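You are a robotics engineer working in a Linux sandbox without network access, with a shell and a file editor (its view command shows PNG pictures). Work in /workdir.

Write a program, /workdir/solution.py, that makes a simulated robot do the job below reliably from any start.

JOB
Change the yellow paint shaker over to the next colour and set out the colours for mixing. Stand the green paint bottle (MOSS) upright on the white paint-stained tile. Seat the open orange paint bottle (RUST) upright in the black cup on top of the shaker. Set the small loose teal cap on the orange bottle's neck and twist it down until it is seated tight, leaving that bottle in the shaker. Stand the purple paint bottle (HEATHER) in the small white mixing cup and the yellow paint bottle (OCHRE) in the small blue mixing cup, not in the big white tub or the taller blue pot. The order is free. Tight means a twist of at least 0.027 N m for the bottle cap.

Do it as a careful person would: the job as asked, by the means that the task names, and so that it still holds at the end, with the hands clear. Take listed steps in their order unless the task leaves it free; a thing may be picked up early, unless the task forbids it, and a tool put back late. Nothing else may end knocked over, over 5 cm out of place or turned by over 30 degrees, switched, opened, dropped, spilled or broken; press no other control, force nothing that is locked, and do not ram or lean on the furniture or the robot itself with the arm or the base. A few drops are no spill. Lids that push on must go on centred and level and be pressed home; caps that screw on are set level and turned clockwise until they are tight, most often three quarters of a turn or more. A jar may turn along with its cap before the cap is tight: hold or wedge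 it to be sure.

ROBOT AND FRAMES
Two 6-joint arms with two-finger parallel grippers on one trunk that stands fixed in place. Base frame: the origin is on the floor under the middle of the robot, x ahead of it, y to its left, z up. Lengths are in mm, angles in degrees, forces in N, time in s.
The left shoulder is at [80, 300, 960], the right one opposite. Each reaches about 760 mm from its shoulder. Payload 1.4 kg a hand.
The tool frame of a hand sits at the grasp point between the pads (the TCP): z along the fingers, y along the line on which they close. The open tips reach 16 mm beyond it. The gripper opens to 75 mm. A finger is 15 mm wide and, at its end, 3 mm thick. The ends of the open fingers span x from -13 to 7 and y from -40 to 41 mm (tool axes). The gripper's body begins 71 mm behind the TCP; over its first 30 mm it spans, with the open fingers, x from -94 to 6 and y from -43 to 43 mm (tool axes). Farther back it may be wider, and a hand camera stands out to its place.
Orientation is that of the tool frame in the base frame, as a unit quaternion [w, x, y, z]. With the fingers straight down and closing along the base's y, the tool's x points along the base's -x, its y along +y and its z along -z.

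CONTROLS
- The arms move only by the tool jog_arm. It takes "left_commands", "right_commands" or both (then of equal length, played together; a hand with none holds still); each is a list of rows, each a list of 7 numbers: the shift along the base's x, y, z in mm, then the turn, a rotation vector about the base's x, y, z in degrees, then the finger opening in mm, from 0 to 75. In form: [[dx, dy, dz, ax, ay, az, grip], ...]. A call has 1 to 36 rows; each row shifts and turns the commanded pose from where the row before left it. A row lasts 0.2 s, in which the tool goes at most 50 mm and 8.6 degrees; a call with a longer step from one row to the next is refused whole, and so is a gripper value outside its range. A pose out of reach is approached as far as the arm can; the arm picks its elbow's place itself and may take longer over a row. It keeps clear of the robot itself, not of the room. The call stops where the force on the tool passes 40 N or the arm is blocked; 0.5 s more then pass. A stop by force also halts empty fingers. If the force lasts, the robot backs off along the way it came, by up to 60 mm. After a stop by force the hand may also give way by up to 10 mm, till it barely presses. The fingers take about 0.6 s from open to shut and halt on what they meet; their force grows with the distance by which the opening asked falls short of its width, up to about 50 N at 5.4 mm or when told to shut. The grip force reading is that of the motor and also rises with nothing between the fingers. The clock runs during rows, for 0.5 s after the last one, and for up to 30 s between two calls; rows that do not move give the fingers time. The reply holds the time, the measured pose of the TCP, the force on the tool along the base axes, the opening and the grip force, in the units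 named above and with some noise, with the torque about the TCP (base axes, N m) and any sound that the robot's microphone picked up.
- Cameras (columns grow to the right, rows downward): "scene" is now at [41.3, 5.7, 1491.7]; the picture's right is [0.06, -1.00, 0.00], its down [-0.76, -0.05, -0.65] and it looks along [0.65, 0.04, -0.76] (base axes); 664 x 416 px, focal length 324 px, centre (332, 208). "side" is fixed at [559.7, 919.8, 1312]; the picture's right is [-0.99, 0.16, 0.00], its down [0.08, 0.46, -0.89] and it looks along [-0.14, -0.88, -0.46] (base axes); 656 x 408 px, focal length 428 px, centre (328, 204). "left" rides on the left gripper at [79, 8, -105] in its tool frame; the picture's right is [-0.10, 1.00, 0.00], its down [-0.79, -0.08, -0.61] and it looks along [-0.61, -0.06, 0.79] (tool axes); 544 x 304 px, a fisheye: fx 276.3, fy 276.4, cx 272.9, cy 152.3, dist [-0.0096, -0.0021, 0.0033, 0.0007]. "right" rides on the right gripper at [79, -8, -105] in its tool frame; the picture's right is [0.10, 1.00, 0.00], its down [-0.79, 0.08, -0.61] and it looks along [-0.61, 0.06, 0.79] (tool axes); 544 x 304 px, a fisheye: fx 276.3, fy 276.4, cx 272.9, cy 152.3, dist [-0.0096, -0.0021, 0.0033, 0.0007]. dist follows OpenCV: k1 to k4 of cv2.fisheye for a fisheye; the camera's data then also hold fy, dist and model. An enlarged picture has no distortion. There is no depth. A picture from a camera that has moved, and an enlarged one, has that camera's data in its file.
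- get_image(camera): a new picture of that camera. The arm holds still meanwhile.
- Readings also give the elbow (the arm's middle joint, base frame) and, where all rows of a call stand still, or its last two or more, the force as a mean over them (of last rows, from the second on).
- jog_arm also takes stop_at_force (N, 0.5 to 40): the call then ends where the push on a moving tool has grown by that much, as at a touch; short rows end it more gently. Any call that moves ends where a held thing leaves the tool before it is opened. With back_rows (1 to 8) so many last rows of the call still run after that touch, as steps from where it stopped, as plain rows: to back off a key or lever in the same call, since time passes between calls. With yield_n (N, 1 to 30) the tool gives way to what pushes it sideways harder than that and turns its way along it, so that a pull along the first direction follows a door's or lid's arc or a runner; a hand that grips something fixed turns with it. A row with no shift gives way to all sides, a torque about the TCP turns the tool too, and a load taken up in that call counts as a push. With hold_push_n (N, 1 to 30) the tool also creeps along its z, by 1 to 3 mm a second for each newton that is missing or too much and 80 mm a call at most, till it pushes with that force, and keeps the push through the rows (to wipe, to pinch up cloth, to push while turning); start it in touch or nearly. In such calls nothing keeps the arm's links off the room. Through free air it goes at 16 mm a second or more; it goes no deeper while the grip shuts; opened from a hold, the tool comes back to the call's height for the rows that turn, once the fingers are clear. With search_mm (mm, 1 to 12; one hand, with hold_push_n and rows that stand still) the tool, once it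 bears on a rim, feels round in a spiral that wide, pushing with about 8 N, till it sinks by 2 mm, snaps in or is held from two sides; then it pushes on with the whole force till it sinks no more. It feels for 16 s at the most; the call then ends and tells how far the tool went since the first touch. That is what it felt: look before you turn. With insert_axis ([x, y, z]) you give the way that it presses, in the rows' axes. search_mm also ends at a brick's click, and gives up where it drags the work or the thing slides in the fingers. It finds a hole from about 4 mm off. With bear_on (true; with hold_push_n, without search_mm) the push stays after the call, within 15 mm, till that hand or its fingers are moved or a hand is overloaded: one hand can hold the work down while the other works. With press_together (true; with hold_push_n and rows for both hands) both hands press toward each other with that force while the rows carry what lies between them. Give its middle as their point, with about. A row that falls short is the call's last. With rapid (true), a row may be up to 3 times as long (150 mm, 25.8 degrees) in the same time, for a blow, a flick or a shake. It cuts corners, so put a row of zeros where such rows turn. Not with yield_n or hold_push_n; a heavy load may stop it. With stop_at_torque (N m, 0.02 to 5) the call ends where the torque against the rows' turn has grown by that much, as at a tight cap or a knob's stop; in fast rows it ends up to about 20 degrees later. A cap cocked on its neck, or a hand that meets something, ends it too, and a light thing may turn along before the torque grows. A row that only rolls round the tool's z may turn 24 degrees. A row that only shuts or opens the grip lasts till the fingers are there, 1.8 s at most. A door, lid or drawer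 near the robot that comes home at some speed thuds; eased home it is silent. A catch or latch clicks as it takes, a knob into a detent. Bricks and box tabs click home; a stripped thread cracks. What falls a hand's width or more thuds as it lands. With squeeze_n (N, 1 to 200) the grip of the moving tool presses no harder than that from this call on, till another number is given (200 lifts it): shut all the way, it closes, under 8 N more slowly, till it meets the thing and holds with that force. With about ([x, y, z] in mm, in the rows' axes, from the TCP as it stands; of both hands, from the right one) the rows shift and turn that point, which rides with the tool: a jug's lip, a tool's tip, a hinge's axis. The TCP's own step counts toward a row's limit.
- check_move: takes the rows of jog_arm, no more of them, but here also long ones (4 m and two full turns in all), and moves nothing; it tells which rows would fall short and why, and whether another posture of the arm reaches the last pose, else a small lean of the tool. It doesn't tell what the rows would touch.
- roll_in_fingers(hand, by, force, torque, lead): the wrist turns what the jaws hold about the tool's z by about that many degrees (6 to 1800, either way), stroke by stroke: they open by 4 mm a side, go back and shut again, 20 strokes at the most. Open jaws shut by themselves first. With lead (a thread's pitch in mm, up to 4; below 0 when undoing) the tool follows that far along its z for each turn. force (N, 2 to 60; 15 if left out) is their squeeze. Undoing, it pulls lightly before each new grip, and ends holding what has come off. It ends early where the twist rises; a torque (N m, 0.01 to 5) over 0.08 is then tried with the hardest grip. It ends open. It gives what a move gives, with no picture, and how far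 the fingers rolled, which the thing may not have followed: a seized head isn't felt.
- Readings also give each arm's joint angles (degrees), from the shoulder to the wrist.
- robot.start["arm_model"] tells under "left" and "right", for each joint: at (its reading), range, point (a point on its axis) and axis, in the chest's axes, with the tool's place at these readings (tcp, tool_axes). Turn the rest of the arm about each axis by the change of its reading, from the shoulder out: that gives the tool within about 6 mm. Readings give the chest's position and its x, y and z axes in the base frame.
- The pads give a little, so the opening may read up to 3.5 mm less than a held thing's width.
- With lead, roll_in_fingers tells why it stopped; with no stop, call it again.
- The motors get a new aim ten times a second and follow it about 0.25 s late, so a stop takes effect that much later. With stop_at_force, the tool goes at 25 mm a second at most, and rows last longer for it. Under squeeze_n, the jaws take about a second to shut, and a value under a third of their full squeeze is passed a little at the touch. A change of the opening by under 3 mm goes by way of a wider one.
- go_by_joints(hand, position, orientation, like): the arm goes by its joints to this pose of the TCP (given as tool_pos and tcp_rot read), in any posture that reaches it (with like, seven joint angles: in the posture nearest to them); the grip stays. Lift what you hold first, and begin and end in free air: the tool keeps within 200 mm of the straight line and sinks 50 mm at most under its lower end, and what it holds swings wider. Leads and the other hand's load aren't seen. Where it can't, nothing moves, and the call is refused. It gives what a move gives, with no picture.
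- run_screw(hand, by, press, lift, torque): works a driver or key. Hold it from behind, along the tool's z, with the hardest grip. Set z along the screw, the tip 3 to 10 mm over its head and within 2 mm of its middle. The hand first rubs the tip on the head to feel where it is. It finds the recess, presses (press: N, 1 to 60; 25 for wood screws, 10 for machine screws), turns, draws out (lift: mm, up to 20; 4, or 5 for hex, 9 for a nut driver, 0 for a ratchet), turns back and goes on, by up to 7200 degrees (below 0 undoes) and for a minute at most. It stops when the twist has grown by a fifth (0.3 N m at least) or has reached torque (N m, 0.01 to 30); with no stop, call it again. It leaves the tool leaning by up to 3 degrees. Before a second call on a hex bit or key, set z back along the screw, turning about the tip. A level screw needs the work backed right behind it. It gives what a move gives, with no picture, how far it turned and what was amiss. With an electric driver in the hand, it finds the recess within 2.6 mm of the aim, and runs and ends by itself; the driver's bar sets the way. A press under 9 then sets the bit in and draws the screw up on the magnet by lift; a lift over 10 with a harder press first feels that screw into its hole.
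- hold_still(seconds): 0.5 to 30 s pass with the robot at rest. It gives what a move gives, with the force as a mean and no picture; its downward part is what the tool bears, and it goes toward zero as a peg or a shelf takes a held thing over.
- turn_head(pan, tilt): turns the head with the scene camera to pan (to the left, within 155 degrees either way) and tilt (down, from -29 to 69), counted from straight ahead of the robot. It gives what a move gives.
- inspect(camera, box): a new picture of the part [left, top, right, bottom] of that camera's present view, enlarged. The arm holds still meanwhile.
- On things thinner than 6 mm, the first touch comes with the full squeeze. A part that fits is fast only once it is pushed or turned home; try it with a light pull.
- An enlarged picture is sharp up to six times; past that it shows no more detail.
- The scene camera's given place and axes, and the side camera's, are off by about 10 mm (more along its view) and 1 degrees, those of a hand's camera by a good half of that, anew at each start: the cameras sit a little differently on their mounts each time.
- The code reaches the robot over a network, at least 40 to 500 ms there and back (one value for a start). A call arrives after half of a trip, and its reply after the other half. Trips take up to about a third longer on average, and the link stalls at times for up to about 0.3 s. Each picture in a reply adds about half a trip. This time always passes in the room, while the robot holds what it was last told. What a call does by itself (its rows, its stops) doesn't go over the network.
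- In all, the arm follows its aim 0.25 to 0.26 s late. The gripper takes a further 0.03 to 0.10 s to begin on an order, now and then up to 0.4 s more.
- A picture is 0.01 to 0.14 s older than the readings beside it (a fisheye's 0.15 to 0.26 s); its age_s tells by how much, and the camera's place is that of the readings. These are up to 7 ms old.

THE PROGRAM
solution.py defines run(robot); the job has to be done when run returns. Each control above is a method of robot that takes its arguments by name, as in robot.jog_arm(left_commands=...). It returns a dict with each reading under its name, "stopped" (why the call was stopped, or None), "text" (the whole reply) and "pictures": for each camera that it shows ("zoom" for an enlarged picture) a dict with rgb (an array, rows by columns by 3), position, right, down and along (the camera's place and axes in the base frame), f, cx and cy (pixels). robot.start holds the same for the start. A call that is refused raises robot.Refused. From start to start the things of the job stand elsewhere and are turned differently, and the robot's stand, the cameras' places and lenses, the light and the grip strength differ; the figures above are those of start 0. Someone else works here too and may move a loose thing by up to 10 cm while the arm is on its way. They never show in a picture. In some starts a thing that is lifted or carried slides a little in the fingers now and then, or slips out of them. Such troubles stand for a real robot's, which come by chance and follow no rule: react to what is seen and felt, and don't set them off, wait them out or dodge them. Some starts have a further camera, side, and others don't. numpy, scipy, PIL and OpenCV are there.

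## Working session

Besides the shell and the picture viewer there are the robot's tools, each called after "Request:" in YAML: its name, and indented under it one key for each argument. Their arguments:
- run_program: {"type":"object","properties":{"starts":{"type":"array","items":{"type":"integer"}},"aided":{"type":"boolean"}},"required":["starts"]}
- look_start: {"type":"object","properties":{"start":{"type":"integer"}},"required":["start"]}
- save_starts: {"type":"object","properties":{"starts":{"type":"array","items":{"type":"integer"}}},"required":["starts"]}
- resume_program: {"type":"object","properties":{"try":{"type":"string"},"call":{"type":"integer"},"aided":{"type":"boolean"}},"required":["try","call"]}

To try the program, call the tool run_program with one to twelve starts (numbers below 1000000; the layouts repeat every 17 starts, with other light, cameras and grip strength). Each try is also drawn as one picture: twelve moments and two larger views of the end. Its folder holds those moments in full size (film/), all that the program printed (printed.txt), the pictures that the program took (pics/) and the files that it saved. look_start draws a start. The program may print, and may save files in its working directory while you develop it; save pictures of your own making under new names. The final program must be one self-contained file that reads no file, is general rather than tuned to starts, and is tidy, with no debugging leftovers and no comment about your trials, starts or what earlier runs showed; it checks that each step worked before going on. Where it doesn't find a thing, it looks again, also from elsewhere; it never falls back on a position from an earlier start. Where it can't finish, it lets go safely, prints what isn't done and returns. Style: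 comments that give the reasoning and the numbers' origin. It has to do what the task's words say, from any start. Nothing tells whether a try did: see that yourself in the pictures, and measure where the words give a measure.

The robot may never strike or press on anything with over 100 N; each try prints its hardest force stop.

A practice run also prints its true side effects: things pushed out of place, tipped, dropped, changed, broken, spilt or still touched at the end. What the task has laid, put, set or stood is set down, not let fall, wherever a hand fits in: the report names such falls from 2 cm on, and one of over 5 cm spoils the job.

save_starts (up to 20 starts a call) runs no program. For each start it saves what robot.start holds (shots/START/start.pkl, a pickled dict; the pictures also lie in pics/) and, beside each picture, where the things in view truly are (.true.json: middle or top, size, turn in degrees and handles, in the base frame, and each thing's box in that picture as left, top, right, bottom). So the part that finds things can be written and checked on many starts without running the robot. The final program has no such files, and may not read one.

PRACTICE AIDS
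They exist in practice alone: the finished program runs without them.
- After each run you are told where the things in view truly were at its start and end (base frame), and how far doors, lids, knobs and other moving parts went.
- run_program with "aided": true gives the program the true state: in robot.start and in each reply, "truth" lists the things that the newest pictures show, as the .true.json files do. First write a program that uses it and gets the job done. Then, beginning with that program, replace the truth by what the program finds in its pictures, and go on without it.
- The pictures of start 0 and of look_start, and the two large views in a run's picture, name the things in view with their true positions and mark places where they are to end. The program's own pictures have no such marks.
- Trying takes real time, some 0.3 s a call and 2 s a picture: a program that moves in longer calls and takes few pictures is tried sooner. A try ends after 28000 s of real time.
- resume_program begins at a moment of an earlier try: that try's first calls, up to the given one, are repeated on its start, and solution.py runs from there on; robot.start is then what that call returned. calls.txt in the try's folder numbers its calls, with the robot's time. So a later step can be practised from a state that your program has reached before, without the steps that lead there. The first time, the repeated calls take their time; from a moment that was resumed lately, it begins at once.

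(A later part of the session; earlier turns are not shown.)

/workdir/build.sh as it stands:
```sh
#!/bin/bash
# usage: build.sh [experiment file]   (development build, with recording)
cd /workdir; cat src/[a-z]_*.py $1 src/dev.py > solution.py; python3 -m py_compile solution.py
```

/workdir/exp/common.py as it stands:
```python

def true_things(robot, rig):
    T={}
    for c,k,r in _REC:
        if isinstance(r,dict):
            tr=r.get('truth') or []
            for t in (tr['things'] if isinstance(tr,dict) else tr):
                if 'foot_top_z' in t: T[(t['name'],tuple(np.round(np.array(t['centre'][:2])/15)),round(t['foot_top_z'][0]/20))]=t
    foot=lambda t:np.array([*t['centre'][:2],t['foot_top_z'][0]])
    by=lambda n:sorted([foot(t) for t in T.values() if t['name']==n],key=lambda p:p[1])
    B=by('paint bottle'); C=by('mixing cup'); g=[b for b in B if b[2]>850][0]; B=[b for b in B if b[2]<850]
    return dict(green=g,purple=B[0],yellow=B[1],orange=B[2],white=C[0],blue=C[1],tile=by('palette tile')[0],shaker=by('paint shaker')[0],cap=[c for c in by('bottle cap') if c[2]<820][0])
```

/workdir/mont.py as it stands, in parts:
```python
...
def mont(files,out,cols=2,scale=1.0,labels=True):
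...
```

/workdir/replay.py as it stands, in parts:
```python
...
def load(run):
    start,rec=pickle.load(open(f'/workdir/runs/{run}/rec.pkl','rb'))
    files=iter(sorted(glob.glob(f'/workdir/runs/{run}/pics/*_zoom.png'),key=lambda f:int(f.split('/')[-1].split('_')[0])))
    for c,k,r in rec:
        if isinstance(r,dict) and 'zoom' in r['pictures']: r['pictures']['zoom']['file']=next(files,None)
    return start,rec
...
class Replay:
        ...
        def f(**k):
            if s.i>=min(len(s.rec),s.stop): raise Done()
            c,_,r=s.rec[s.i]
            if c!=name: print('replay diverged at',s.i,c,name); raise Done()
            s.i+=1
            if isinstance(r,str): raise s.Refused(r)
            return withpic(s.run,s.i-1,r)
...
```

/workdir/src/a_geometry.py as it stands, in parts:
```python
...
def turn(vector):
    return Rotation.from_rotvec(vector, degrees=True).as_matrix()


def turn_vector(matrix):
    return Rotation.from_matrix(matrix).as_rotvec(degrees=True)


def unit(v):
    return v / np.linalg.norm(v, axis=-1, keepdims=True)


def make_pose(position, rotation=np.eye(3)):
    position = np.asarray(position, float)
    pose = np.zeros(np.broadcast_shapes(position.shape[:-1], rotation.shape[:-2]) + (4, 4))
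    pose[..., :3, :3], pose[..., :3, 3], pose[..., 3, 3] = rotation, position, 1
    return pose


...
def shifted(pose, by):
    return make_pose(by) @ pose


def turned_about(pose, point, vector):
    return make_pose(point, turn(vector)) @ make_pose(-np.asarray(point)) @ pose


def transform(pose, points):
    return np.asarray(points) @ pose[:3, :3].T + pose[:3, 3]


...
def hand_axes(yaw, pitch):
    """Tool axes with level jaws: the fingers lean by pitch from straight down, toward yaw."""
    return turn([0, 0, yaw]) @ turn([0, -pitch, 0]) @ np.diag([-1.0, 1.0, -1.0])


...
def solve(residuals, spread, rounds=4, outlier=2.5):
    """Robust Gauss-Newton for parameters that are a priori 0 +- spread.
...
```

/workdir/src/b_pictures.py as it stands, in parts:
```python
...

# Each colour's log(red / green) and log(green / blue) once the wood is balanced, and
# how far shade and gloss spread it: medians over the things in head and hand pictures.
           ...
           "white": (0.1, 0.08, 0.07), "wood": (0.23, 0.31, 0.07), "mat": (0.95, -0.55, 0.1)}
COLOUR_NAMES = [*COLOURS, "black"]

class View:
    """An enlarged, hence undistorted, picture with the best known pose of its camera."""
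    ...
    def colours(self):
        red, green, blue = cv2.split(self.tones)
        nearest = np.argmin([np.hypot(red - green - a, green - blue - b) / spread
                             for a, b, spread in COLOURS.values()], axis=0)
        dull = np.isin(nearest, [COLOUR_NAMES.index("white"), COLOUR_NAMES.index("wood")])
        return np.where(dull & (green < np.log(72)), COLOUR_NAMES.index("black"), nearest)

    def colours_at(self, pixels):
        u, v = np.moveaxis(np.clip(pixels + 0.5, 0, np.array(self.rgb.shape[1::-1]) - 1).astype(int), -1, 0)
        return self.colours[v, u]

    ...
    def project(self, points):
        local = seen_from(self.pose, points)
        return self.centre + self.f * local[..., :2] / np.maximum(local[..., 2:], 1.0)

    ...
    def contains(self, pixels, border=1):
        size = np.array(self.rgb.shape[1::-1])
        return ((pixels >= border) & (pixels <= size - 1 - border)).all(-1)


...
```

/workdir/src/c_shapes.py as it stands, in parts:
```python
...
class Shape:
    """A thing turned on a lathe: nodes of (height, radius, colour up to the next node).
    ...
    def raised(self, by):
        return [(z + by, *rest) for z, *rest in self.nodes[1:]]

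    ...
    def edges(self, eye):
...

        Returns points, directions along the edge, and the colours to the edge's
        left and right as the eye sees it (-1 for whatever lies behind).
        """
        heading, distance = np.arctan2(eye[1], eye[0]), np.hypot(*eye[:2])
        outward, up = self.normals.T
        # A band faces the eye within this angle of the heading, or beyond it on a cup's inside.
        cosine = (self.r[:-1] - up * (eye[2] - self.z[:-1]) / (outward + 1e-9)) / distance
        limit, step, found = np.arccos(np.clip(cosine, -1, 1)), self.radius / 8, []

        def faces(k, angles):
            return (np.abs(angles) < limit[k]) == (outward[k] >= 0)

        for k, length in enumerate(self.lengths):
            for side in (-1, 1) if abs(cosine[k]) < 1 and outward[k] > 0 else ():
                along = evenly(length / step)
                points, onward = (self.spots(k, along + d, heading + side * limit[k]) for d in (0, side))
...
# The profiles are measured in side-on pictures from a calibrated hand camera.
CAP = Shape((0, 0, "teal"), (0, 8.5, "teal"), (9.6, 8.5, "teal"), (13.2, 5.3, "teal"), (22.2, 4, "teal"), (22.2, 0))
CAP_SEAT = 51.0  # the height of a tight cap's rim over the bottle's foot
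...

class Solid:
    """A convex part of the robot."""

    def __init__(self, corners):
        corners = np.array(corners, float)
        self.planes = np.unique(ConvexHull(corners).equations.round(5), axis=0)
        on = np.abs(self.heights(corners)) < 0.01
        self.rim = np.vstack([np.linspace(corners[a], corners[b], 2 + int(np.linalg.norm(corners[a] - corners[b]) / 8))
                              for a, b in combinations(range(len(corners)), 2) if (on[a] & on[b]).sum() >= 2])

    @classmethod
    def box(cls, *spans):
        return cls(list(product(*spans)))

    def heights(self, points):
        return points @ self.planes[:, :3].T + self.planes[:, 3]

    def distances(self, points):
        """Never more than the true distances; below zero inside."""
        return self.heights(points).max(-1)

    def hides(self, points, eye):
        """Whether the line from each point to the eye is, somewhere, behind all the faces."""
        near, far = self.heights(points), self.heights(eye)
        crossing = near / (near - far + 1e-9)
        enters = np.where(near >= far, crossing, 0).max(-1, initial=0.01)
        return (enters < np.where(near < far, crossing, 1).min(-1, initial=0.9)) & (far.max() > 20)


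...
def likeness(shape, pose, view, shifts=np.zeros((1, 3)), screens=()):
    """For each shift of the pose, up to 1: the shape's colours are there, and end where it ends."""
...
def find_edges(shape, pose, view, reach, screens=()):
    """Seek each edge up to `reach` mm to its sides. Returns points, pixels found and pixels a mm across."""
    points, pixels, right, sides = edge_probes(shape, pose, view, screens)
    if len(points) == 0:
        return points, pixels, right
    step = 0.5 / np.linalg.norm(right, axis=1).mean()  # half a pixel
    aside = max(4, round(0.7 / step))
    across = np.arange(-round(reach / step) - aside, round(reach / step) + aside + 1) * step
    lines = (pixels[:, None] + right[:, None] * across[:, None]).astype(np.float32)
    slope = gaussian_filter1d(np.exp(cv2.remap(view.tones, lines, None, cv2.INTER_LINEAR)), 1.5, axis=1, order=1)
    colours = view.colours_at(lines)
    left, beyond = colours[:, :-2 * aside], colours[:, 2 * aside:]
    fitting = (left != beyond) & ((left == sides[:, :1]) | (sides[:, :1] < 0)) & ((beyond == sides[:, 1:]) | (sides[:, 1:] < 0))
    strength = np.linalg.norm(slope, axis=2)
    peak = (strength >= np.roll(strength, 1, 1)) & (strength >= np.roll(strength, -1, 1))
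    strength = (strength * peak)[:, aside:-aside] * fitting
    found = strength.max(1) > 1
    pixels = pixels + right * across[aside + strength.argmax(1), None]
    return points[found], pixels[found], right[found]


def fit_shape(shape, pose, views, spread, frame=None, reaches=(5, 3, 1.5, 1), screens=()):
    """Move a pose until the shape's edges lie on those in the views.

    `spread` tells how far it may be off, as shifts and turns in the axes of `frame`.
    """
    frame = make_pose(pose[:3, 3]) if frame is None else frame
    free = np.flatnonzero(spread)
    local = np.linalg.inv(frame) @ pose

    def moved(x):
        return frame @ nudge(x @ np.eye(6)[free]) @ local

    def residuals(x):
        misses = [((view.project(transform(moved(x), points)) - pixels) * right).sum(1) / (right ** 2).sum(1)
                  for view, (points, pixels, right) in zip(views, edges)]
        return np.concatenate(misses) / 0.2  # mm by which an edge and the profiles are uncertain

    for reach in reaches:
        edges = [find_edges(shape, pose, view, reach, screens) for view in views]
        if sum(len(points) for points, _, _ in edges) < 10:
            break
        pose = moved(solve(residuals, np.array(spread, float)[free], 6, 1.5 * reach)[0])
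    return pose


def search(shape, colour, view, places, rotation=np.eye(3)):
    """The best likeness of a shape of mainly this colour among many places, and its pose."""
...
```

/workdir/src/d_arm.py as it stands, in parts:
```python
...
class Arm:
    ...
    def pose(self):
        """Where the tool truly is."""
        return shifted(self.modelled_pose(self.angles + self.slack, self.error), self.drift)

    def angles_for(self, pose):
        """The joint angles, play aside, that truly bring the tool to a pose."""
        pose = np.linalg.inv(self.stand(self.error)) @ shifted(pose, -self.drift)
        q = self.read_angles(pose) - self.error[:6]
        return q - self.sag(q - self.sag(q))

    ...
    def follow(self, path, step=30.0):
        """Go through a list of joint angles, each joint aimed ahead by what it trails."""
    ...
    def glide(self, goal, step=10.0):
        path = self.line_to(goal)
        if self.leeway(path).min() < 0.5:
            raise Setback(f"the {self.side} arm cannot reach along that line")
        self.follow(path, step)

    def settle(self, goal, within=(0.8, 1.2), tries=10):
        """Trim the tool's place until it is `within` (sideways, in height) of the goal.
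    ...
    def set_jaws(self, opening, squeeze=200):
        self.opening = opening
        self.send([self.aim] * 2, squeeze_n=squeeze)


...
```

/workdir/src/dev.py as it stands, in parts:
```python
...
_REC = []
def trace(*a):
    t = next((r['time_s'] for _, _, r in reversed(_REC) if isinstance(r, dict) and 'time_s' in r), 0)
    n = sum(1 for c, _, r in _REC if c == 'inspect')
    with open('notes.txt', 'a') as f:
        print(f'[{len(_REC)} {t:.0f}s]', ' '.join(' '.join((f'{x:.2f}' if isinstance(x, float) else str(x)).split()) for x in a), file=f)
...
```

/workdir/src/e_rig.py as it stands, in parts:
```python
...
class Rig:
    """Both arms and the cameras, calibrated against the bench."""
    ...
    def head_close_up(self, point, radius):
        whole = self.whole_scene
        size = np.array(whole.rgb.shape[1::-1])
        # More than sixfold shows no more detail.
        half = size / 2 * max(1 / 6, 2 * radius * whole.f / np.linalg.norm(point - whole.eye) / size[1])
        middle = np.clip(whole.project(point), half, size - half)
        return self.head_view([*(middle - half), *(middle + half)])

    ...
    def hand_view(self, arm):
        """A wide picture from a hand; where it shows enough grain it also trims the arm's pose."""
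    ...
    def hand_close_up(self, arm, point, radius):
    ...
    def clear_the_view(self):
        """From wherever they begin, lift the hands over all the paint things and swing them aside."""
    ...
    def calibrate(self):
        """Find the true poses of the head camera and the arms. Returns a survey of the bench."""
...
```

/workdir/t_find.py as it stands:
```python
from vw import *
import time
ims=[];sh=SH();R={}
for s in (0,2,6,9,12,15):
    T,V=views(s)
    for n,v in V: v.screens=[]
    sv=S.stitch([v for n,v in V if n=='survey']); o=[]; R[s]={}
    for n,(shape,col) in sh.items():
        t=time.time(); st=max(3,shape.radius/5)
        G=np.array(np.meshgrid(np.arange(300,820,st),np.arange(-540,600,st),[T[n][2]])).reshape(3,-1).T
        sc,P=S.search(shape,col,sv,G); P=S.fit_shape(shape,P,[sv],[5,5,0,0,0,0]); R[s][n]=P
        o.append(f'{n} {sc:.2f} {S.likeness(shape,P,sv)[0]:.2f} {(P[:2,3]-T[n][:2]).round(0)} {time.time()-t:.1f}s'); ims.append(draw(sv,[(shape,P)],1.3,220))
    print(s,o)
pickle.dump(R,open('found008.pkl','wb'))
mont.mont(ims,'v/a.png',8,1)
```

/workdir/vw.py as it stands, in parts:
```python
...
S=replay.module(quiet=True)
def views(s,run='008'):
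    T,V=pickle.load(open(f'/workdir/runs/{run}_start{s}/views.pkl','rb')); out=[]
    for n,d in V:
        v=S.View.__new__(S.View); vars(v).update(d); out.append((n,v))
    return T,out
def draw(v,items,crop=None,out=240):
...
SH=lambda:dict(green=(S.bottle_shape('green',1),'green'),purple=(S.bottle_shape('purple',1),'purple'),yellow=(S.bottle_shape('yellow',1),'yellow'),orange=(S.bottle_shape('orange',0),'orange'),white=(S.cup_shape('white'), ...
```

View /workdir/v/a.png

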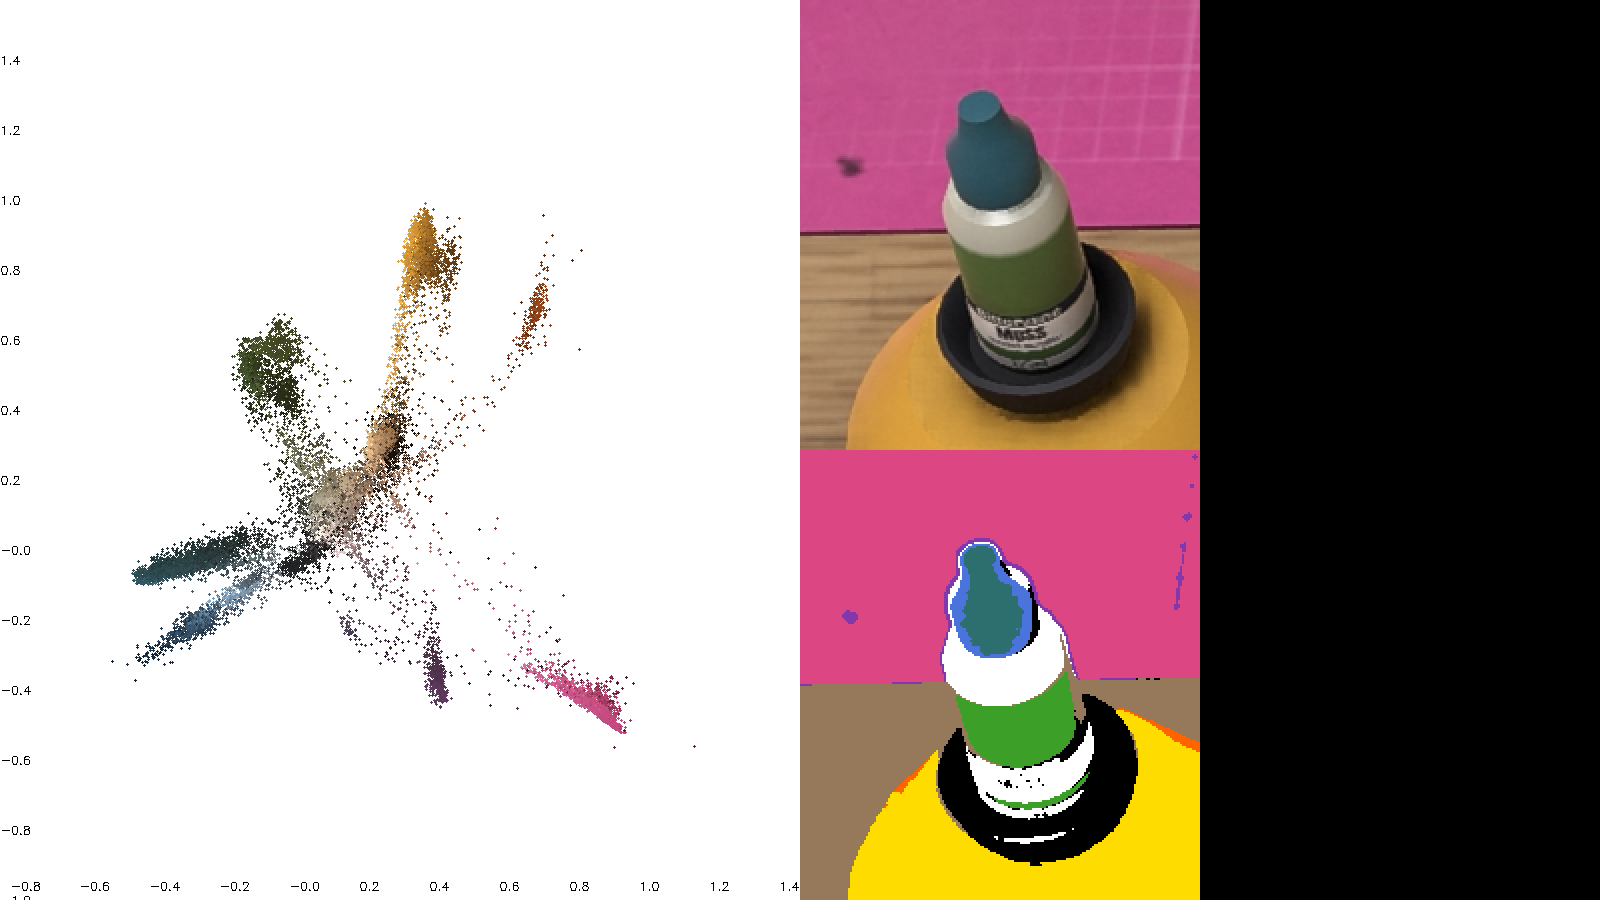

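```bash
cd /workdir && python3 - <<'EOF'
s=open('src/b_pictures.py').read()
a=s.index("# Each colour's log"); b=s.index("COLOUR_NAMES = ")
s=s[:a]+'''# Each colour's log(red / green) + i log(green / blue) once the wood is balanced, from
# washed out by gloss to full: read off the things in head and hand pictures.
COLOURS = {"teal": (-0.13 + 0.02j, -0.46 - 0.08j), "blue": (-0.1 - 0.08j, -0.42 - 0.29j),
           "green": (-0.02 + 0.35j, -0.12 + 0.6j), "orange": (0.5 + 0.48j, 0.69 + 0.74j),
           "purple": (0.33 - 0.15j, 0.41 - 0.43j), "yellow": (0.3 + 0.62j, 0.37 + 0.93j),
           "white": (0.02 + 0j, 0.14 + 0.17j), "wood": (0.21 + 0.28j, 0.27 + 0.37j),
           "mat": (0.6 - 0.3j, 0.9 - 0.48j)}
'''+s[b:]
s=s.replace('''        nearest = np.argmin([np.hypot(red - green - a, green - blue - b) / spread
                             for a, b, spread in COLOURS.values()], axis=0)
''','''        hue = red - green + 1j * (green - blue)
        nearest = np.argmin([abs(hue - pale - np.clip(((hue - pale) / (full - pale)).real, 0, 1) * (full - pale))
                             for pale, full in COLOURS.values()], axis=0)
''')
open('src/b_pictures.py','w').write(s)
s=open('src/c_shapes.py').read()
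a=s.index("    step = 0.5 / np.linalg.norm(right"); b=s.index("def fit_shape")
s=s[:a]+'''    step = max(0.05, 0.4 / np.linalg.norm(right, axis=1).mean())
    aside = round(2.5 / step)  # gloss discolours the last millimetre or two before an outline
    across = np.arange(-round(reach / step) - aside, round(reach / step) + aside + 1) * step
    lines = (pixels[:, None] + right[:, None] * across[:, None]).astype(np.float32)
    rgb = np.exp(cv2.remap(view.tones, lines, None, cv2.INTER_LINEAR))
    strength = np.linalg.norm(gaussian_filter1d(rgb, 2, axis=1, order=1), axis=2)
    strength *= (strength >= np.roll(strength, 1, 1)) & (strength >= np.roll(strength, -1, 1))
    strength, colours = strength[:, aside:-aside], view.colours_at(lines)
    for side, sign in ((sides[:, :1], 1), (sides[:, 1:], -1)):  # each colour must be on its own side
        count = np.cumsum(colours == side, axis=1)
        excess = sign * (2 * count[:, aside:-aside] - count[:, :-2 * aside] - count[:, 2 * aside:]) / aside
        strength *= np.where(side < 0, 1, np.clip(4 * excess - 0.6, 0, 1))
    found = strength.max(1) > 0.8
    pixels = pixels + right * across[aside + strength.argmax(1), None]
    return points[found], pixels[found], right[found]


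'''+s[b:]
s=s.replace("limit, step, found = np.arccos(np.clip(cosine, -1, 1)), self.radius / 8, []","limit, step, found = np.arccos(np.clip(cosine, -1, 1)), np.sqrt(self.radius) / 3, []")
open('src/c_shapes.py','w').write(s)
s=open('t_find.py').read()
s=s.replace("        sc,P=S.search","        if n=='cap': G=G[(G[:,0]<500)&(G[:,1]>0)]\n        sc,P=S.search")
s=s.replace("mont.mont(ims,","mont.mont(ims[:24],")
open('t_find.py','w').write(s)
EOF
./build.sh "exp/common.py exp/e3.py"; python3 t_find.py
cat > t_prof2.py <<'EOF'
from vw import *
R=pickle.load(open('found008.pkl','rb')); sh=SH(); Z={}; ims=[]
for s in R:
    T,V=views(s)
    for n,v in V:
        v.screens=[]
        if n=='survey': continue
        for m,(shape,col) in sh.items():
            P=R[s][m]; mid=S.transform(P,[[0,0,0],[0,0,shape.height]]); u=v.project(mid)
            if not v.contains(u,20).all() or v.f/np.linalg.norm(mid[0]-v.eye)<1.2 or (v.camera!='scene' and v.f<400 and u[:,1].max()>300): continue
            Q=S.fit_shape(shape,P,[v],[3,3,0 if v.camera=='scene' else 1,0,0,0])
            if S.likeness(shape,Q,v)[0]<0.55: continue
            if v.camera!='scene' and s==2: ims.append(draw(v,[(shape,Q)],1.2,300))
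            p,px,r=S.find_edges(shape,Q,v,1.2); w=S.transform(Q,p); f=lambda w:((v.project(w)-px)*r).sum(1)/(r**2).sum(1)
            e=f(w); dr=f(w+S.unit(p*[1,1,0]))-e; dz=f(w+S.UP)-e
            for pi,a,b,c in zip(p,e,dr,dz):
                k=np.argmin(np.hypot(shape.z-pi[2],shape.r-np.hypot(*pi[:2])))
                Z.setdefault(('capped' if m in('green','purple','yellow') else m,k,shape.nodes[k][:2]),[]).append((a,b,c))
for k in sorted(Z):
    A=np.array(Z[k]); x,sd=S.solve(lambda x:(A[:,0]+A[:,1:]@x)/0.3,[2,2],5); print(k,len(A),'dr,dz',x,'sd',sd)
mont.mont(ims[:18],'v/b.png',6)
EOF
python3 t_prof2.py
```

```text
0 ['green 0.80 0.81 [-8.  7.] 0.5s', 'purple 0.84 0.86 [2. 9.] 0.5s', 'yellow 0.81 0.83 [-0.  8.] 0.2s', 'orange 0.74 0.75 [-9.  7.] 0.2s', 'white 0.75 0.84 [ 1. 13.] 0.2s', 'blue 0.72 0.78 [-4. 11.] 0.1s', 'shaker 0.66 0.71 [-6.  7.] 0.1s', 'cap 0.84 0.86 [-10.   6.] 0.0s']
2 ['green 0.77 0.80 [-3. -3.] 0.3s', 'purple 0.79 0.84 [-8. -4.] 0.5s', 'yellow 0.79 0.78 [-6. -4.] 0.2s', 'orange 0.73 0.72 [-2. -3.] 0.2s', 'white 0.81 0.80 [-8. -4.] 0.2s', 'blue 0.77 0.80 [-6. -4.] 0.0s', 'shaker 0.64 0.68 [-3. -4.] 0.1s', 'cap 0.81 0.83 [-2. -3.] 0.0s']
6 ['green 0.78 0.80 [-5. -5.] 0.3s', 'purple 0.84 0.85 [-11.  -5.] 0.5s', 'yellow 0.77 0.79 [-10.  -5.] 0.2s', 'orange 0.71 0.78 [-4. -5.] 0.2s', 'white 0.84 0.84 [-11.  -6.] 0.2s', 'blue 0.73 0.81 [-10.  -6.] 0.0s', 'shaker 0.73 0.71 [-4. -5.] 0.1s', 'cap 0.82 0.84 [-5. -5.] 0.0s']
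9 ['green 0.74 0.77 [6. 3.] 0.2s', 'purple 0.78 0.84 [7. 4.] 0.4s', 'yellow 0.73 0.78 [7. 4.] 0.2s', 'orange 0.71 0.75 [6. 3.] 0.1s', 'white 0.84 0.85 [6. 4.] 0.2s', 'blue 0.71 0.78 [5. 3.] 0.0s', 'shaker 0.69 0.70 [7. 3.] 0.1s', 'cap 0.78 0.85 [6. 2.] 0.0s']
12 ['green 0.73 0.77 [ 1. -1.] 0.3s', 'purple 0.82 0.82 [ 2. -1.] 0.4s', 'yellow 0.73 0.78 [ 2. -1.] 0.1s', 'orange 0.74 0.70 [ 1. -1.] 0.2s', 'white 0.84 0.84 [ 1. -0.] 0.2s', 'blue 0.70 0.75 [ 0. -1.] 0.1s', 'shaker 0.58 0.74 [8. 2.] 0.1s', 'cap 0.80 0.76 [ 1. -1.] 0.0s']
15 ['green 0.81 0.82 [-6.  9.] 0.3s', 'purple 0.79 0.88 [ 7. 10.] 0.5s', 'yellow 0.81 0.80 [ 4. 10.] 0.1s', 'orange 0.74 0.81 [-9. 10.] 0.2s', 'white 0.81 0.84 [ 6. 15.] 0.3s', 'blue 0.69 0.78 [ 1. 10.] 0.0s', 'shaker 0.67 0.69 [-4. 10.] 0.0s', 'cap 0.79 0.86 [-8.  8.] 0.0s']
('blue', np.int64(1), (0, 18)) 189 dr,dz [0.7  0.38] sd [0.08 0.11]
('blue', np.int64(2), (42, 24)) 691 dr,dz [-0.16  0.33] sd [0.02 0.03]
('blue', np.int64(3), (42, 22.7)) 138 dr,dz [-0.2   0.04] sd [0.28 1.98]
('blue', np.int64(4), (3.0, 17)) 53 dr,dz [ 0.13 -0.01] sd [0.29 1.98]
('cap', np.int64(1), (0, 8.5)) 728 dr,dz [0.11 0.06] sd [0.01 0.02]
('cap', np.int64(2), (9.6, 8.5)) 521 dr,dz [ 0.15 -0.04] sd [0.02 0.05]
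('cap', np.int64(3), (13.2, 5.3)) 301 dr,dz [0.19 0.37] sd [0.02 0.08]
('cap', np.int64(4), (22.2, 4)) 477 dr,dz [ 0.2  -0.47] sd [0.02 0.03]
('capped', np.int64(1), (0, 11.3)) 241 dr,dz [-4.4  -4.85] sd [0.35 0.48]
('capped', np.int64(2), (1.5, 12.3)) 839 dr,dz [0.1  1.85] sd [0.02 0.06]
('capped', np.int64(3), (10, 12.4)) 1296 dr,dz [0.51 0.12] sd [0.01 0.03]
('capped', np.int64(4), (18, 12.4)) 688 dr,dz [0.45 0.54] sd [0.02 0.05]
('capped', np.int64(5), (21.3, 12.3)) 1789 dr,dz [0.15 0.1 ] sd [0.01 0.03]
('capped', np.int64(6), (40.3, 12.3)) 1810 dr,dz [0.04 1.13] sd [0.01 0.02]
('capped', np.int64(7), (45.5, 12.2)) 919 dr,dz [-0.05 -0.78] sd [0.02 0.05]
('capped', np.int64(8), (49, 10)) 46 dr,dz [-0.56  0.99] sd [0.64 0.97]
('capped', np.int64(9), (51.0, 8.5)) 1527 dr,dz [ 0.12 -0.14] sd [0.01 0.02]
('capped', np.int64(10), (60.6, 8.5)) 1017 dr,dz [0.17 0.01] sd [0.01 0.04]
('capped', np.int64(11), (64.2, 5.3)) 359 dr,dz [0.3  0.32] sd [0.03 0.13]
('capped', np.int64(12), (73.2, 4)) 900 dr,dz [ 0.14 -0.22] sd [0.02 0.03]
('orange', np.int64(1), (0, 11.3)) 206 dr,dz [-0.41 -0.33] sd [0.06 0.06]
('orange', np.int64(2), (1.5, 12.3)) 362 dr,dz [-0.35  1.07] sd [0.03 0.08]
('orange', np.int64(3), (10, 12.4)) 420 dr,dz [0.38 0.02] sd [0.03 0.05]
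('orange', np.int64(4), (18, 12.4)) 399 dr,dz [0.18 0.03] sd [0.04 0.05]
('orange', np.int64(5), (21.3, 12.3)) 875 dr,dz [-0.04 -0.18] sd [0.01 0.03]
('orange', np.int64(6), (40.3, 12.3)) 682 dr,dz [-0.01  0.97] sd [0.02 0.03]
('orange', np.int64(7), (45.5, 12.2)) 443 dr,dz [-0.09 -0.26] sd [0.03 0.07]
('orange', np.int64(8), (49, 10)) 155 dr,dz [ 0.76 -0.86] sd [0.13 0.18]
('orange', np.int64(9), (51, 6.3)) 26 dr,dz [ 0.06 -0.78] sd [0.08 0.13]
('orange', np.int64(10), (55.5, 6.3)) 259 dr,dz [ 0.42 -0.21] sd [0.04 0.06]
('orange', np.int64(11), (55.5, 3.6)) 147 dr,dz [0.4 0.1] sd [0.31 1.98]
('orange', np.int64(12), (69, 1.5)) 323 dr,dz [ 0.06 -0.46] sd [0.03 0.08]
('shaker', np.int64(1), (0, 50)) 1053 dr,dz [-0.04 -0.12] sd [0.02 0.02]
('shaker', np.int64(2), (3, 50.3)) 1383 dr,dz [-0.39 -0.21] sd [0.01 0.01]
('shaker', np.int64(3), (34, 48)) 812 dr,dz [-0.9  0.6] sd [0.02 0.05]
('shaker', np.int64(4), (56, 30)) 410 dr,dz [0.22 0.11] sd [0.04 0.03]
('shaker', np.int64(5), (56, 17.9)) 313 dr,dz [-0.66 -0.05] sd [0.03 0.03]
('shaker', np.int64(6), (60, 18)) 171 dr,dz [-0.1  -0.07] sd [0.49 1.94]
('shaker', np.int64(7), (72, 21)) 504 dr,dz [-0.19 -0.96] sd [0.02 0.05]
('shaker', np.int64(8), (73.5, 19)) 233 dr,dz [-0.23 -0.29] sd [0.14 0.04]
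('white', np.int64(1), (0, 18)) 348 dr,dz [0.49 0.09] sd [0.04 0.06]
('white', np.int64(2), (42, 24)) 766 dr,dz [-0.15  0.38] sd [0.02 0.03]
('white', np.int64(3), (42, 22.7)) 251 dr,dz [0.25 1.72] sd [0.04 0.26]
('white', np.int64(4), (3.0, 17)) 303 dr,dz [ 0.4  -0.08] sd [0.28 1.98]
```

View /workdir/v/b.png

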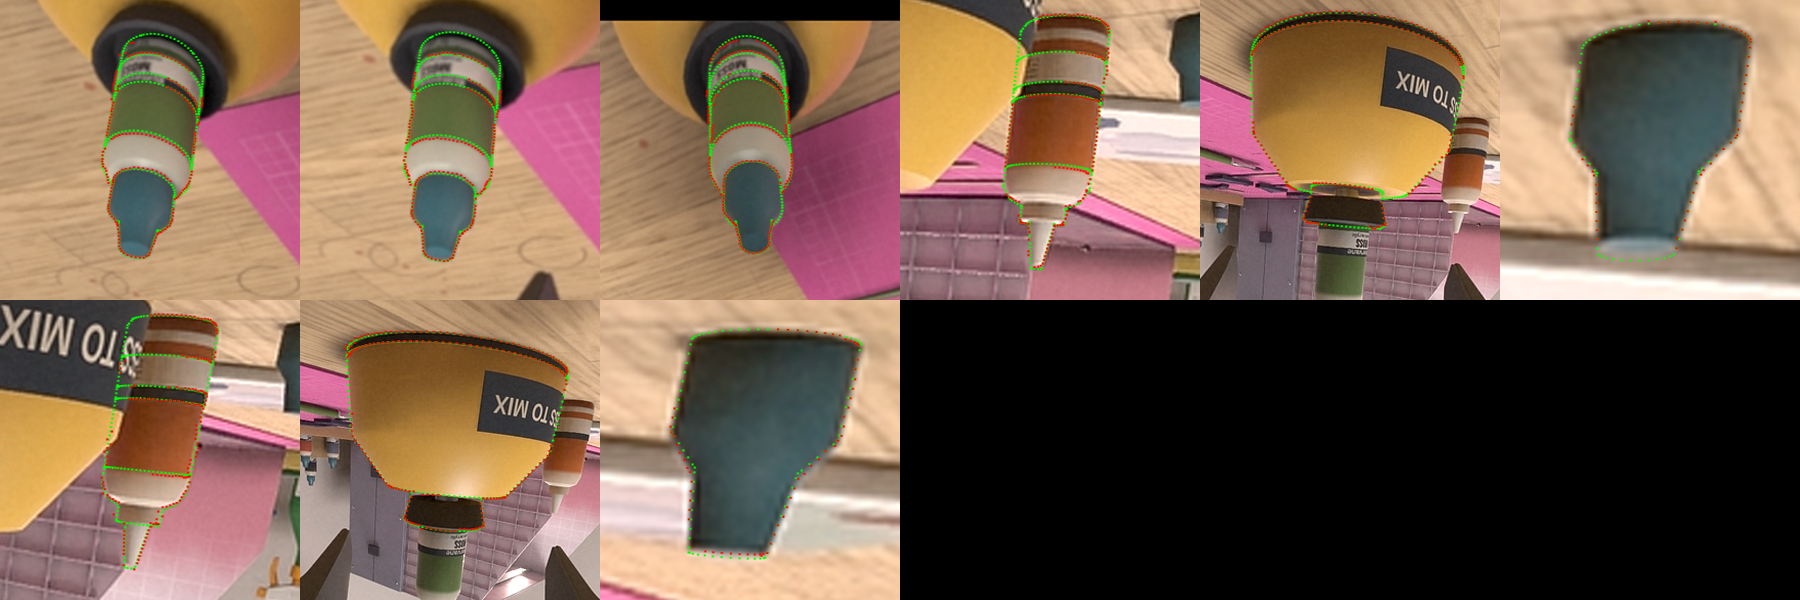

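```bash
cd /workdir && python3 - <<'EOF'
s=open('src/c_shapes.py').read()
a=s.index("CAP = Shape("); b=s.index("class Solid")
s=s[:a]+'''CAP = Shape((0, 0, "teal"), (0, 8.6, "teal"), (9.6, 8.65, "teal"), (13.5, 5.5, "teal"), (21.9, 4.15, "teal"), (21.9, 0))
CAP_SEAT = 51.0  # the height of a tight cap's rim over the bottle's foot
SHAKER = Shape((0, 0, "black"), (0, 50, "black"), (2.8, 49.9, "yellow"), (34.5, 47.1, "yellow"), (56, 30.2, "yellow"),
               (56, 17.3, "black"), (60, 17.7, "black"), (71.3, 20.8, "black"), (73.2, 18.8, "black"), (73.2, 0))
SHAKER_FLOOR, CUP_FLOOR, TILE_TOP = 66.0, 3.0, 7.0


def bottle_shape(colour, capped):
    body = [(0, 0, colour), (0, 11, colour), (1.5, 12.2, colour), (3.5, 12.5, "white"), (6.5, 12.6, colour),
            (10, 12.7, "white"), (18.2, 12.7, "black"), (21.3, 12.4, colour), (41.3, 12.3, "white"),
            (45, 12.15, "white"), (48.7, 10.3, "white")]
    nozzle = [(50.5, 6.5, "white"), (55.3, 6.6, "white"), (55.3, 3.9, "white"), (68.6, 1.5, "white"), (68.6, 0)]
    return Shape(*body, *(CAP.raised(CAP_SEAT) if capped else nozzle))


def cup_shape(colour):
    return Shape((0, 0, colour), (0, 18.4, colour), (42.3, 23.8, colour), (42.3, 22.7, colour),
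                 (CUP_FLOOR, 17.4, colour), (CUP_FLOOR, 0), hollow=True)


'''+s[b:]
open('src/c_shapes.py','w').write(s)
EOF
cat > exp/e4.py <<'EOF'
def tr(robot,rig,p,tag):
    v=rig.head_close_up(p,50); t=robot.truth; t=t['things'] if isinstance(t,dict) else t
    trace(tag,[(x['name'][-6:],x['centre'],x.get('yaw'),x.get('tilt'),{k:w for k,w in x.items() if k not in('name','centre','yaw','tilt','size','foot_top_z','box','axis','moves','shut_open')}) for x in t if 'centre' in x and np.linalg.norm(np.array(x['centre'])-p)<60])
    if 'side' in robot.start['pictures']:
        s=View(robot.start['pictures']['side'],'side'); u=s.project(p); robot.inspect(camera='side',box=[u[0]-55,u[1]-34,u[0]+55,u[1]+34])
def run(robot):
    rig=Rig(robot); rig.clear_the_view(); sv=rig.calibrate(); a=rig.left
    def find(shape,col,z,xm=820):
        G=np.array(np.meshgrid(np.arange(300,xm,4),np.arange(0,600,4),[z])).reshape(3,-1).T
        return fit_shape(shape,search(shape,col,sv,G)[1],[sv],[5,5,0,0,0,0])
    GS,OS=bottle_shape('green',1),bottle_shape('orange',0)
    G,O,C=find(GS,'green',866),find(OS,'orange',800),find(CAP,'teal',800,500); T=true_things(robot,rig)
    tile=T['tile']+(G[:3,3]-T['green'])+[0,0,7]
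    def hand(P,h,yaw,pit,deep=0): return make_pose(P[:3,3]+[0,0,h],hand_axes(yaw,pit))@make_pose([2,0,-deep])
    def over(H,z=1000): return shifted(H,[0,0,z-H[2,3]])
    def pick(shape,P,H,gap,sq):
        B=H@make_pose([0,0,-55]); a.follow([a.angles_for(over(B,985))]); a.set_jaws(gap); a.glide(B,25); v=rig.hand_view(a)
        Q=fit_shape(shape,P,[v],[3,3,0,0,0,0]); trace('seen',Q[:3,3]-P[:3,3],likeness(shape,Q,v)); H=shifted(H,Q[:3,3]-P[:3,3])
        a.glide(H); trace('miss',a.pose[:3,3]-H[:3,3]); trace(a.settle(H),a.pose[:3,3]-H[:3,3])
        a.set_jaws(0,sq); trace('gap',a.gap); g=np.linalg.inv(a.pose)@Q; tr(robot,rig,P[:3,3]+[0,0,30],'gripped')
        a.glide(shifted(H,[0,0,20])); return inhand(shape,g)
    def inhand(shape,g):
        v=rig.hand_close_up(a,transform(a.pose@g,[0,0,shape.height/2]),shape.size*1.4)
        Q=fit_shape(shape,a.pose@g,[v],[3,0.5,3,1,5,1],a.pose); trace('in hand',Q[:3,3]-(a.pose@g)[:3,3],turn_vector(Q[:3,:3]),likeness(shape,Q,v),a.gap); return np.linalg.inv(a.pose)@Q
    def place(g,p,yaw):
        a.glide(over(a.pose,985),25); H=make_pose(p,turn([0,0,yaw]))@np.linalg.inv(g)
        a.follow([a.angles_for(over(H,985))]); a.glide(shifted(H,[0,0,22]),25); rig.hand_view(a); a.settle(shifted(H,[0,0,20]),(0.8,3))
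        a.glide(shifted(H,[0,0,6]),5); a.settle(shifted(H,[0,0,6]),(0.8,2)); tr(robot,rig,p+[0,0,30],'above'); rig.hand_view(a)
        a.glide(H,3); trace('down',a.pose[:3,3]-H[:3,3],a.force); tr(robot,rig,p+[0,0,30],'down'); return H
    def leave(p):
        a.set_jaws(45); tr(robot,rig,p+[0,0,30],'let go'); a.glide(over(a.pose,985),15); tr(robot,rig,p+[0,0,30],'left')
    g=pick(GS,G,hand(G,34,-15,30,3),50,15); place(g,tile,20); leave(tile)
    g=pick(OS,O,hand(O,38,-15,30,3),42,15); place(g,G[:3,3],0); leave(G[:3,3])
    v=rig.head_close_up(G[:3,3],60); a.glide(a.pose@make_pose([30,0,-15])); w=rig.hand_view(a)
    B=fit_shape(OS,G,[w],[3,3,0,0,0,0]); trace('bottle',B[:3,3]-G[:3,3],fit_shape(OS,G,[v],[3,3,0,0,0,0])[:3,3]-G[:3,3])
    g=pick(CAP,C,hand(C,9,0,30,9),40,12); p=B[:3,3]+[0,0,53.5]; H=place(g,p,35)
    for stroke in range(6):
        for k in (1,2):
            path=[a.angles_for(turned_about(H,p,[0,0,-t])) for t in np.linspace(50*k-45,50*k,10)]
            a.follow(path); trace('turned',a.pose[:3,3]-turned_about(H,p,[0,0,-50*k])[:3,3],a.force,a.gap,_REC[-1][2]['left_ft_torque'])
        tr(robot,rig,p,'stroke')
        a.set_jaws(32); tr(robot,rig,p,'open')
        a.follow([a.angles_for(turned_about(H,p,[0,0,-t])) for t in np.linspace(95,0,20)]); H=shifted(H,[0,0,-0.4]); a.settle(H); rig.hand_close_up(a,p,35); a.set_jaws(0,12)
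    leave(B[:3,3])
EOF
./build.sh "exp/common.py exp/e4.py"
```

```text
(no output)
```

Request:
run_program:
  starts: [0]
  aided: true

```text
start 0: the program ran to its end; ended at 275 s after 233 calls; force stops 0; side effects: none; picture: runs/009_start0/film.png
truly, at the start (base frame, mm): paint bottle middle [520.0, 150.0, 900.0], turned -90.0 degrees; palette tile middle [538.0, 426.0, 803.0], turned -11.0 degrees; paint bottle middle [512.0, 240.0, 834.0], turned -106.0 degrees; paint shaker cup top [520.0, 150.0, 866.0], turned -90.0 degrees; paint bottle middle [480.0, -400.0, 834.0], turned -90.0 degrees; mixing cup middle [633.0, -426.0, 821.0], turned 66.0 degrees; paint bottle middle [480.0, -260.0, 834.0], turned -90.0 degrees; mixing cup middle [648.0, -121.0, 821.0], turned 20.0 degrees; bottle cap middle [480.0, -260.0, 863.0], turned -90.0 degrees; bottle cap middle [460.0, 250.0, 811.0], turned -90.0 degrees; bottle cap middle [520.0, 150.0, 929.0], turned -90.0 degrees; shaker cup middle [520.0, 150.0, 865.0], slid to -0.0 (shut 0.0, open 4.0); paint shaker middle [520.0, 150.0, 828.0], turned -90.0 degrees; bottle cap middle [480.0, -400.0, 863.0], turned -90.0 degrees
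truly, at the end (base frame, mm): paint bottle middle [543.0, 425.0, 841.0], turned -70.0 degrees; palette tile middle [538.0, 426.0, 803.0], turned -11.0 degrees; paint bottle middle [523.0, 148.0, 900.0], turned -18.0 degrees; paint shaker cup top [520.0, 150.0, 866.0], turned -90.0 degrees; paint bottle middle [480.0, -400.0, 834.0], turned -90.0 degrees; mixing cup middle [633.0, -426.0, 821.0], turned 66.0 degrees; paint bottle middle [480.0, -260.0, 834.0], turned -90.0 degrees; mixing cup middle [648.0, -121.0, 821.0], turned 20.0 degrees; bottle cap middle [523.0, 148.0, 929.0], turned 65.0 degrees; shaker cup middle [520.0, 150.0, 865.0], slid to -0.0 (shut 0.0, open 4.0); paint shaker middle [520.0, 150.0, 828.0], turned -90.0 degrees; bottle cap middle [543.0, 425.0, 870.0], turned -70.0 degrees; flat paintbrush middle [755.0, 210.0, 806.0], turned 86.0 degrees; left-hand brick wing wall middle [695.0, 376.0, 806.0], turned -87.0 degrees; rinse jar middle [860.0, 30.0, 842.0], turned -90.0 degrees; right-hand brick wing wall middle [690.0, 445.0, 806.0], turned -93.0 degrees
truly, parts that move: shaker cup slides from 0 (shut) to 4 (open) mm: -0 at the start, -0 to 0.1 on the way, -0 at the end
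```

```bash
cd /workdir && tail -n +6 runs/009_start0/notes.txt | sed -e "s/\.0\b//g; s/, {}//g; s/('shaker[^)]*)//; s/('er cup', \[[^]]*\], None, None,/(/" | cut -c1-210
```

```text
[51 83s] reg left [ 0.36 -0.89 0.2 ] [ 0.58 -0.22 0.2 ]
[51 83s] seen [0.13 0.05 0. ] [0.75]
[52 86s] miss [-1.76 1.59 -2.59]
[56 89s] True [0.52 0.09 0.2 ]
[57 92s] gap 24.10
[58 92s] gripped [('bottle', [519, 150, 901], -90, 0), ('le cap', [519, 150, 929], -90, 0), ( {'now': -0})]
[61 94s] in hand [-2.92 1.18 0.43] [0.62 1.45 0.03] [0.75] 24.10
[65 100s] reg left [ 0.27 -0.12 -0.9 ] [ 0.81 -0.16 -0.7 ]
[67 102s] above [('bottle', [543, 425, 846], -70, 0), ('e tile', [538, 426, 803], -11, 0), ('le cap', [543, 425, 874], -70, 0)]
[69 102s] reg left [0.2 0.26 0.56] [ 1.06 -0.09 -0.14]
[70 105s] down [-0.52 -0.15 0.61] [0.2 0.6 2. ]
[71 105s] down [('bottle', [543, 425, 842], -70, 0), ('e tile', [538, 426, 803], -11, 0), ('le cap', [543, 425, 870], -70, 0)]
[74 106s] let go [('bottle', [543, 425, 841], -70, 0), ('e tile', [538, 426, 803], -11, 0), ('le cap', [543, 425, 870], -70, 0)]
[77 109s] left [('bottle', [543, 425, 841], -70, 0), ('e tile', [538, 426, 803], -11, 0), ('le cap', [543, 425, 870], -70, 0)]
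[82 115s] reg left [ 0.53 -0.15 0.88] [ 1.59 -0.16 0.74]
[82 115s] seen [-0.02 0.11 0. ] [0.68]
[83 118s] miss [-1.22 0.23 -1.83]
[84 118s] True [-0.07 0.12 -0.78]
[85 121s] gap 24.10
[86 121s] gripped [('bottle', [512, 240, 835], -106, 0), ('le cap', [460, 250, 811], -90, 0)]
[89 122s] in hand [-1.29 0.57 0.94] [0.34 1.52 0.06] [0.53] 24.10
[93 128s] reg left [-0.87 -0.22 -0.36] [0.87 0.07 0.38]
[98 133s] above [('bottle', [520, 149, 904], -106, 1), ( {'now': -0})]
[100 133s] reg left [-0.35 -1.21 -0.97] [ 0.78 -0.35 -0.58]
[101 135s] down [ 0.11 -0.28 0.74] [ 3.8 -2.2 1. ]
[102 135s] down [('bottle', [521, 149, 901], -106, 1), ( {'now': -0})]
[105 136s] let go [('bottle', [521, 149, 900], -106, 0), ( {'now': -0})]
[108 139s] left [('bottle', [521, 149, 900], -106, 0), ( {'now': -0})]
[112 141s] reg left [-0.25 0.16 0.77] [ 0.53 -0.19 0.18]
[112 141s] bottle [ 1.07 -0.94 0. ] [ 0.99 -1.04 0. ]
[116 146s] reg left [ 1.71 -0.42 1. ] [ 2.27 -0.44 1.18]
[116 146s] seen [-0.2 -0.04 0. ] [0.65]
[117 149s] miss [-2.33 0.5 1.06]
[127 157s] False [-2.27 0.38 0.92]
[128 159s] gap 17.00
[129 159s] gripped [('le cap', [463, 249, 811], -90, 0)]
[132 161s] in hand [ 2.14 -0.55 0.32] [-0.37 -3.65 -0.28] [0.7] 17.00
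[136 167s] reg left [-2.91 0.72 -2.32] [-0.56 0.54 -1.14]
[140 171s] above [('bottle', [521, 149, 900], -106, 0), ('le cap', [523, 149, 937], -55, 4)]
[142 171s] reg left [ 0.54 -0.33 0.43] [ 0.02 0.34 -0.71]
[143 173s] down [-0.05 -0.11 1.01] [ 5.6 -3.9 2.1]
[144 173s] down [('bottle', [520, 149, 901], -106, 3), ('le cap', [522, 149, 931], -55, 3)]
[146 176s] turned [ 0.38 1.32 -0.1 ] [-1.7 -0.2 -0.6] 17.00 [0.01, -0.02, 0.04]
[147 178s] turned [2.03 0.79 0.21] [ 0.4 -1.2 0.6] 17.00 [0.06, -0.04, 0.12]
[148 178s] stroke [('bottle', [523, 148, 901], 175, 3), ('le cap', [523, 147, 931], -155, 3), ( {'now': -0})]
[151 180s] open [('bottle', [523, 150, 900], 175, 0), ('le cap', [523, 150, 931], -155, 0), ( {'now': -0})]
[160 192s] turned [-0.63 1.59 -0.15] [ 2.6 -2.5 0.6] 16.70 [0.02, 0.03, 0.06]
[161 195s] turned [ 1.44 0.97 -0.1 ] [-9.6 2.7 0.3] 16.70 [0.01, -0.05, 0.05]
[162 195s] stroke [('bottle', [524, 147, 901], 159, 3), ('le cap', [524, 146, 931], 105, 3), ( {'now': -0})]
[165 196s] open [('bottle', [523, 149, 900], 160, 0), ('le cap', [523, 149, 930], 105, 0), ( {'now': -0})]
[172 207s] turned [ 0.37 1.13 -1.8 ] [ 5.7 -3.1 1.4] 16.00 [0.08, 0.05, 0.09]
[173 210s] turned [ 0.93 1.07 -1.81] [-7.2 0.6 0.7] 16.10 [0.05, -0.07, 0.07]
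[174 210s] stroke [('bottle', [523, 147, 901], 86, 1), ('le cap', [523, 147, 930], 3, 1), ( {'now': -0})]
[177 211s] open [('bottle', [523, 148, 900], 86, 0), ('le cap', [523, 148, 930], 3, 0), ( {'now': -0})]
[186 224s] turned [ 0.41 -0.35 0.17] [ 0.7 -0.3 0.7] 16.80 [0.07, 0.05, 0.16]
[187 227s] turned [ 2.15 -0.09 0.25] [-7.6 1.4 0.1] 16.80 [0.03, -0.09, 0.09]
[188 227s] stroke [('bottle', [523, 148, 901], 61, 1), ('le cap', [523, 148, 930], -96, 1), ( {'now': -0})]
[191 228s] open [('bottle', [522, 148, 900], 61, 0), ('le cap', [522, 148, 929], -96, 0), ( {'now': -0})]
[205 245s] turned [ 0.59 0.94 -1.2 ] [ 0.7 -1.3 0.1] 16.80 [0.07, -0.01, 0.07]
[206 248s] turned [ 1.94 0.59 -1.23] [-6. 1.3 0. ] 16.80 [0.07, -0.09, 0.08]
[207 248s] stroke [('bottle', [523, 148, 900], 19, 1), ('le cap', [523, 148, 929], 165, 1), ( {'now': -0})]
[210 249s] open [('bottle', [523, 148, 900], 19, 0), ('le cap', [523, 148, 929], 165, 0), ( {'now': -0})]
[216 259s] turned [ 1.1 -0.04 -1.23] [ 5.4 -2.2 2.3] 16.80 [0.09, 0.05, 0.08]
[217 262s] turned [ 1.04 0.57 -1.5 ] [-6.3 1.2 -0.1] 16.80 [0.07, -0.05, 0.07]
[218 262s] stroke [('bottle', [523, 147, 901], -18, 1), ('le cap', [523, 147, 929], 65, 1), ( {'now': -0})]
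[221 263s] open [('bottle', [523, 148, 900], -18, 0), ('le cap', [523, 148, 929], 65, 0), ( {'now': -0})]
[229 273s] let go [('bottle', [523, 148, 900], -18, 0), ('le cap', [523, 148, 929], 65, 0), ( {'now': -0})]
[232 275s] left [('bottle', [523, 148, 900], -18, 0), ('le cap', [523, 148, 929], 65, 0), ( {'now': -0})]
```

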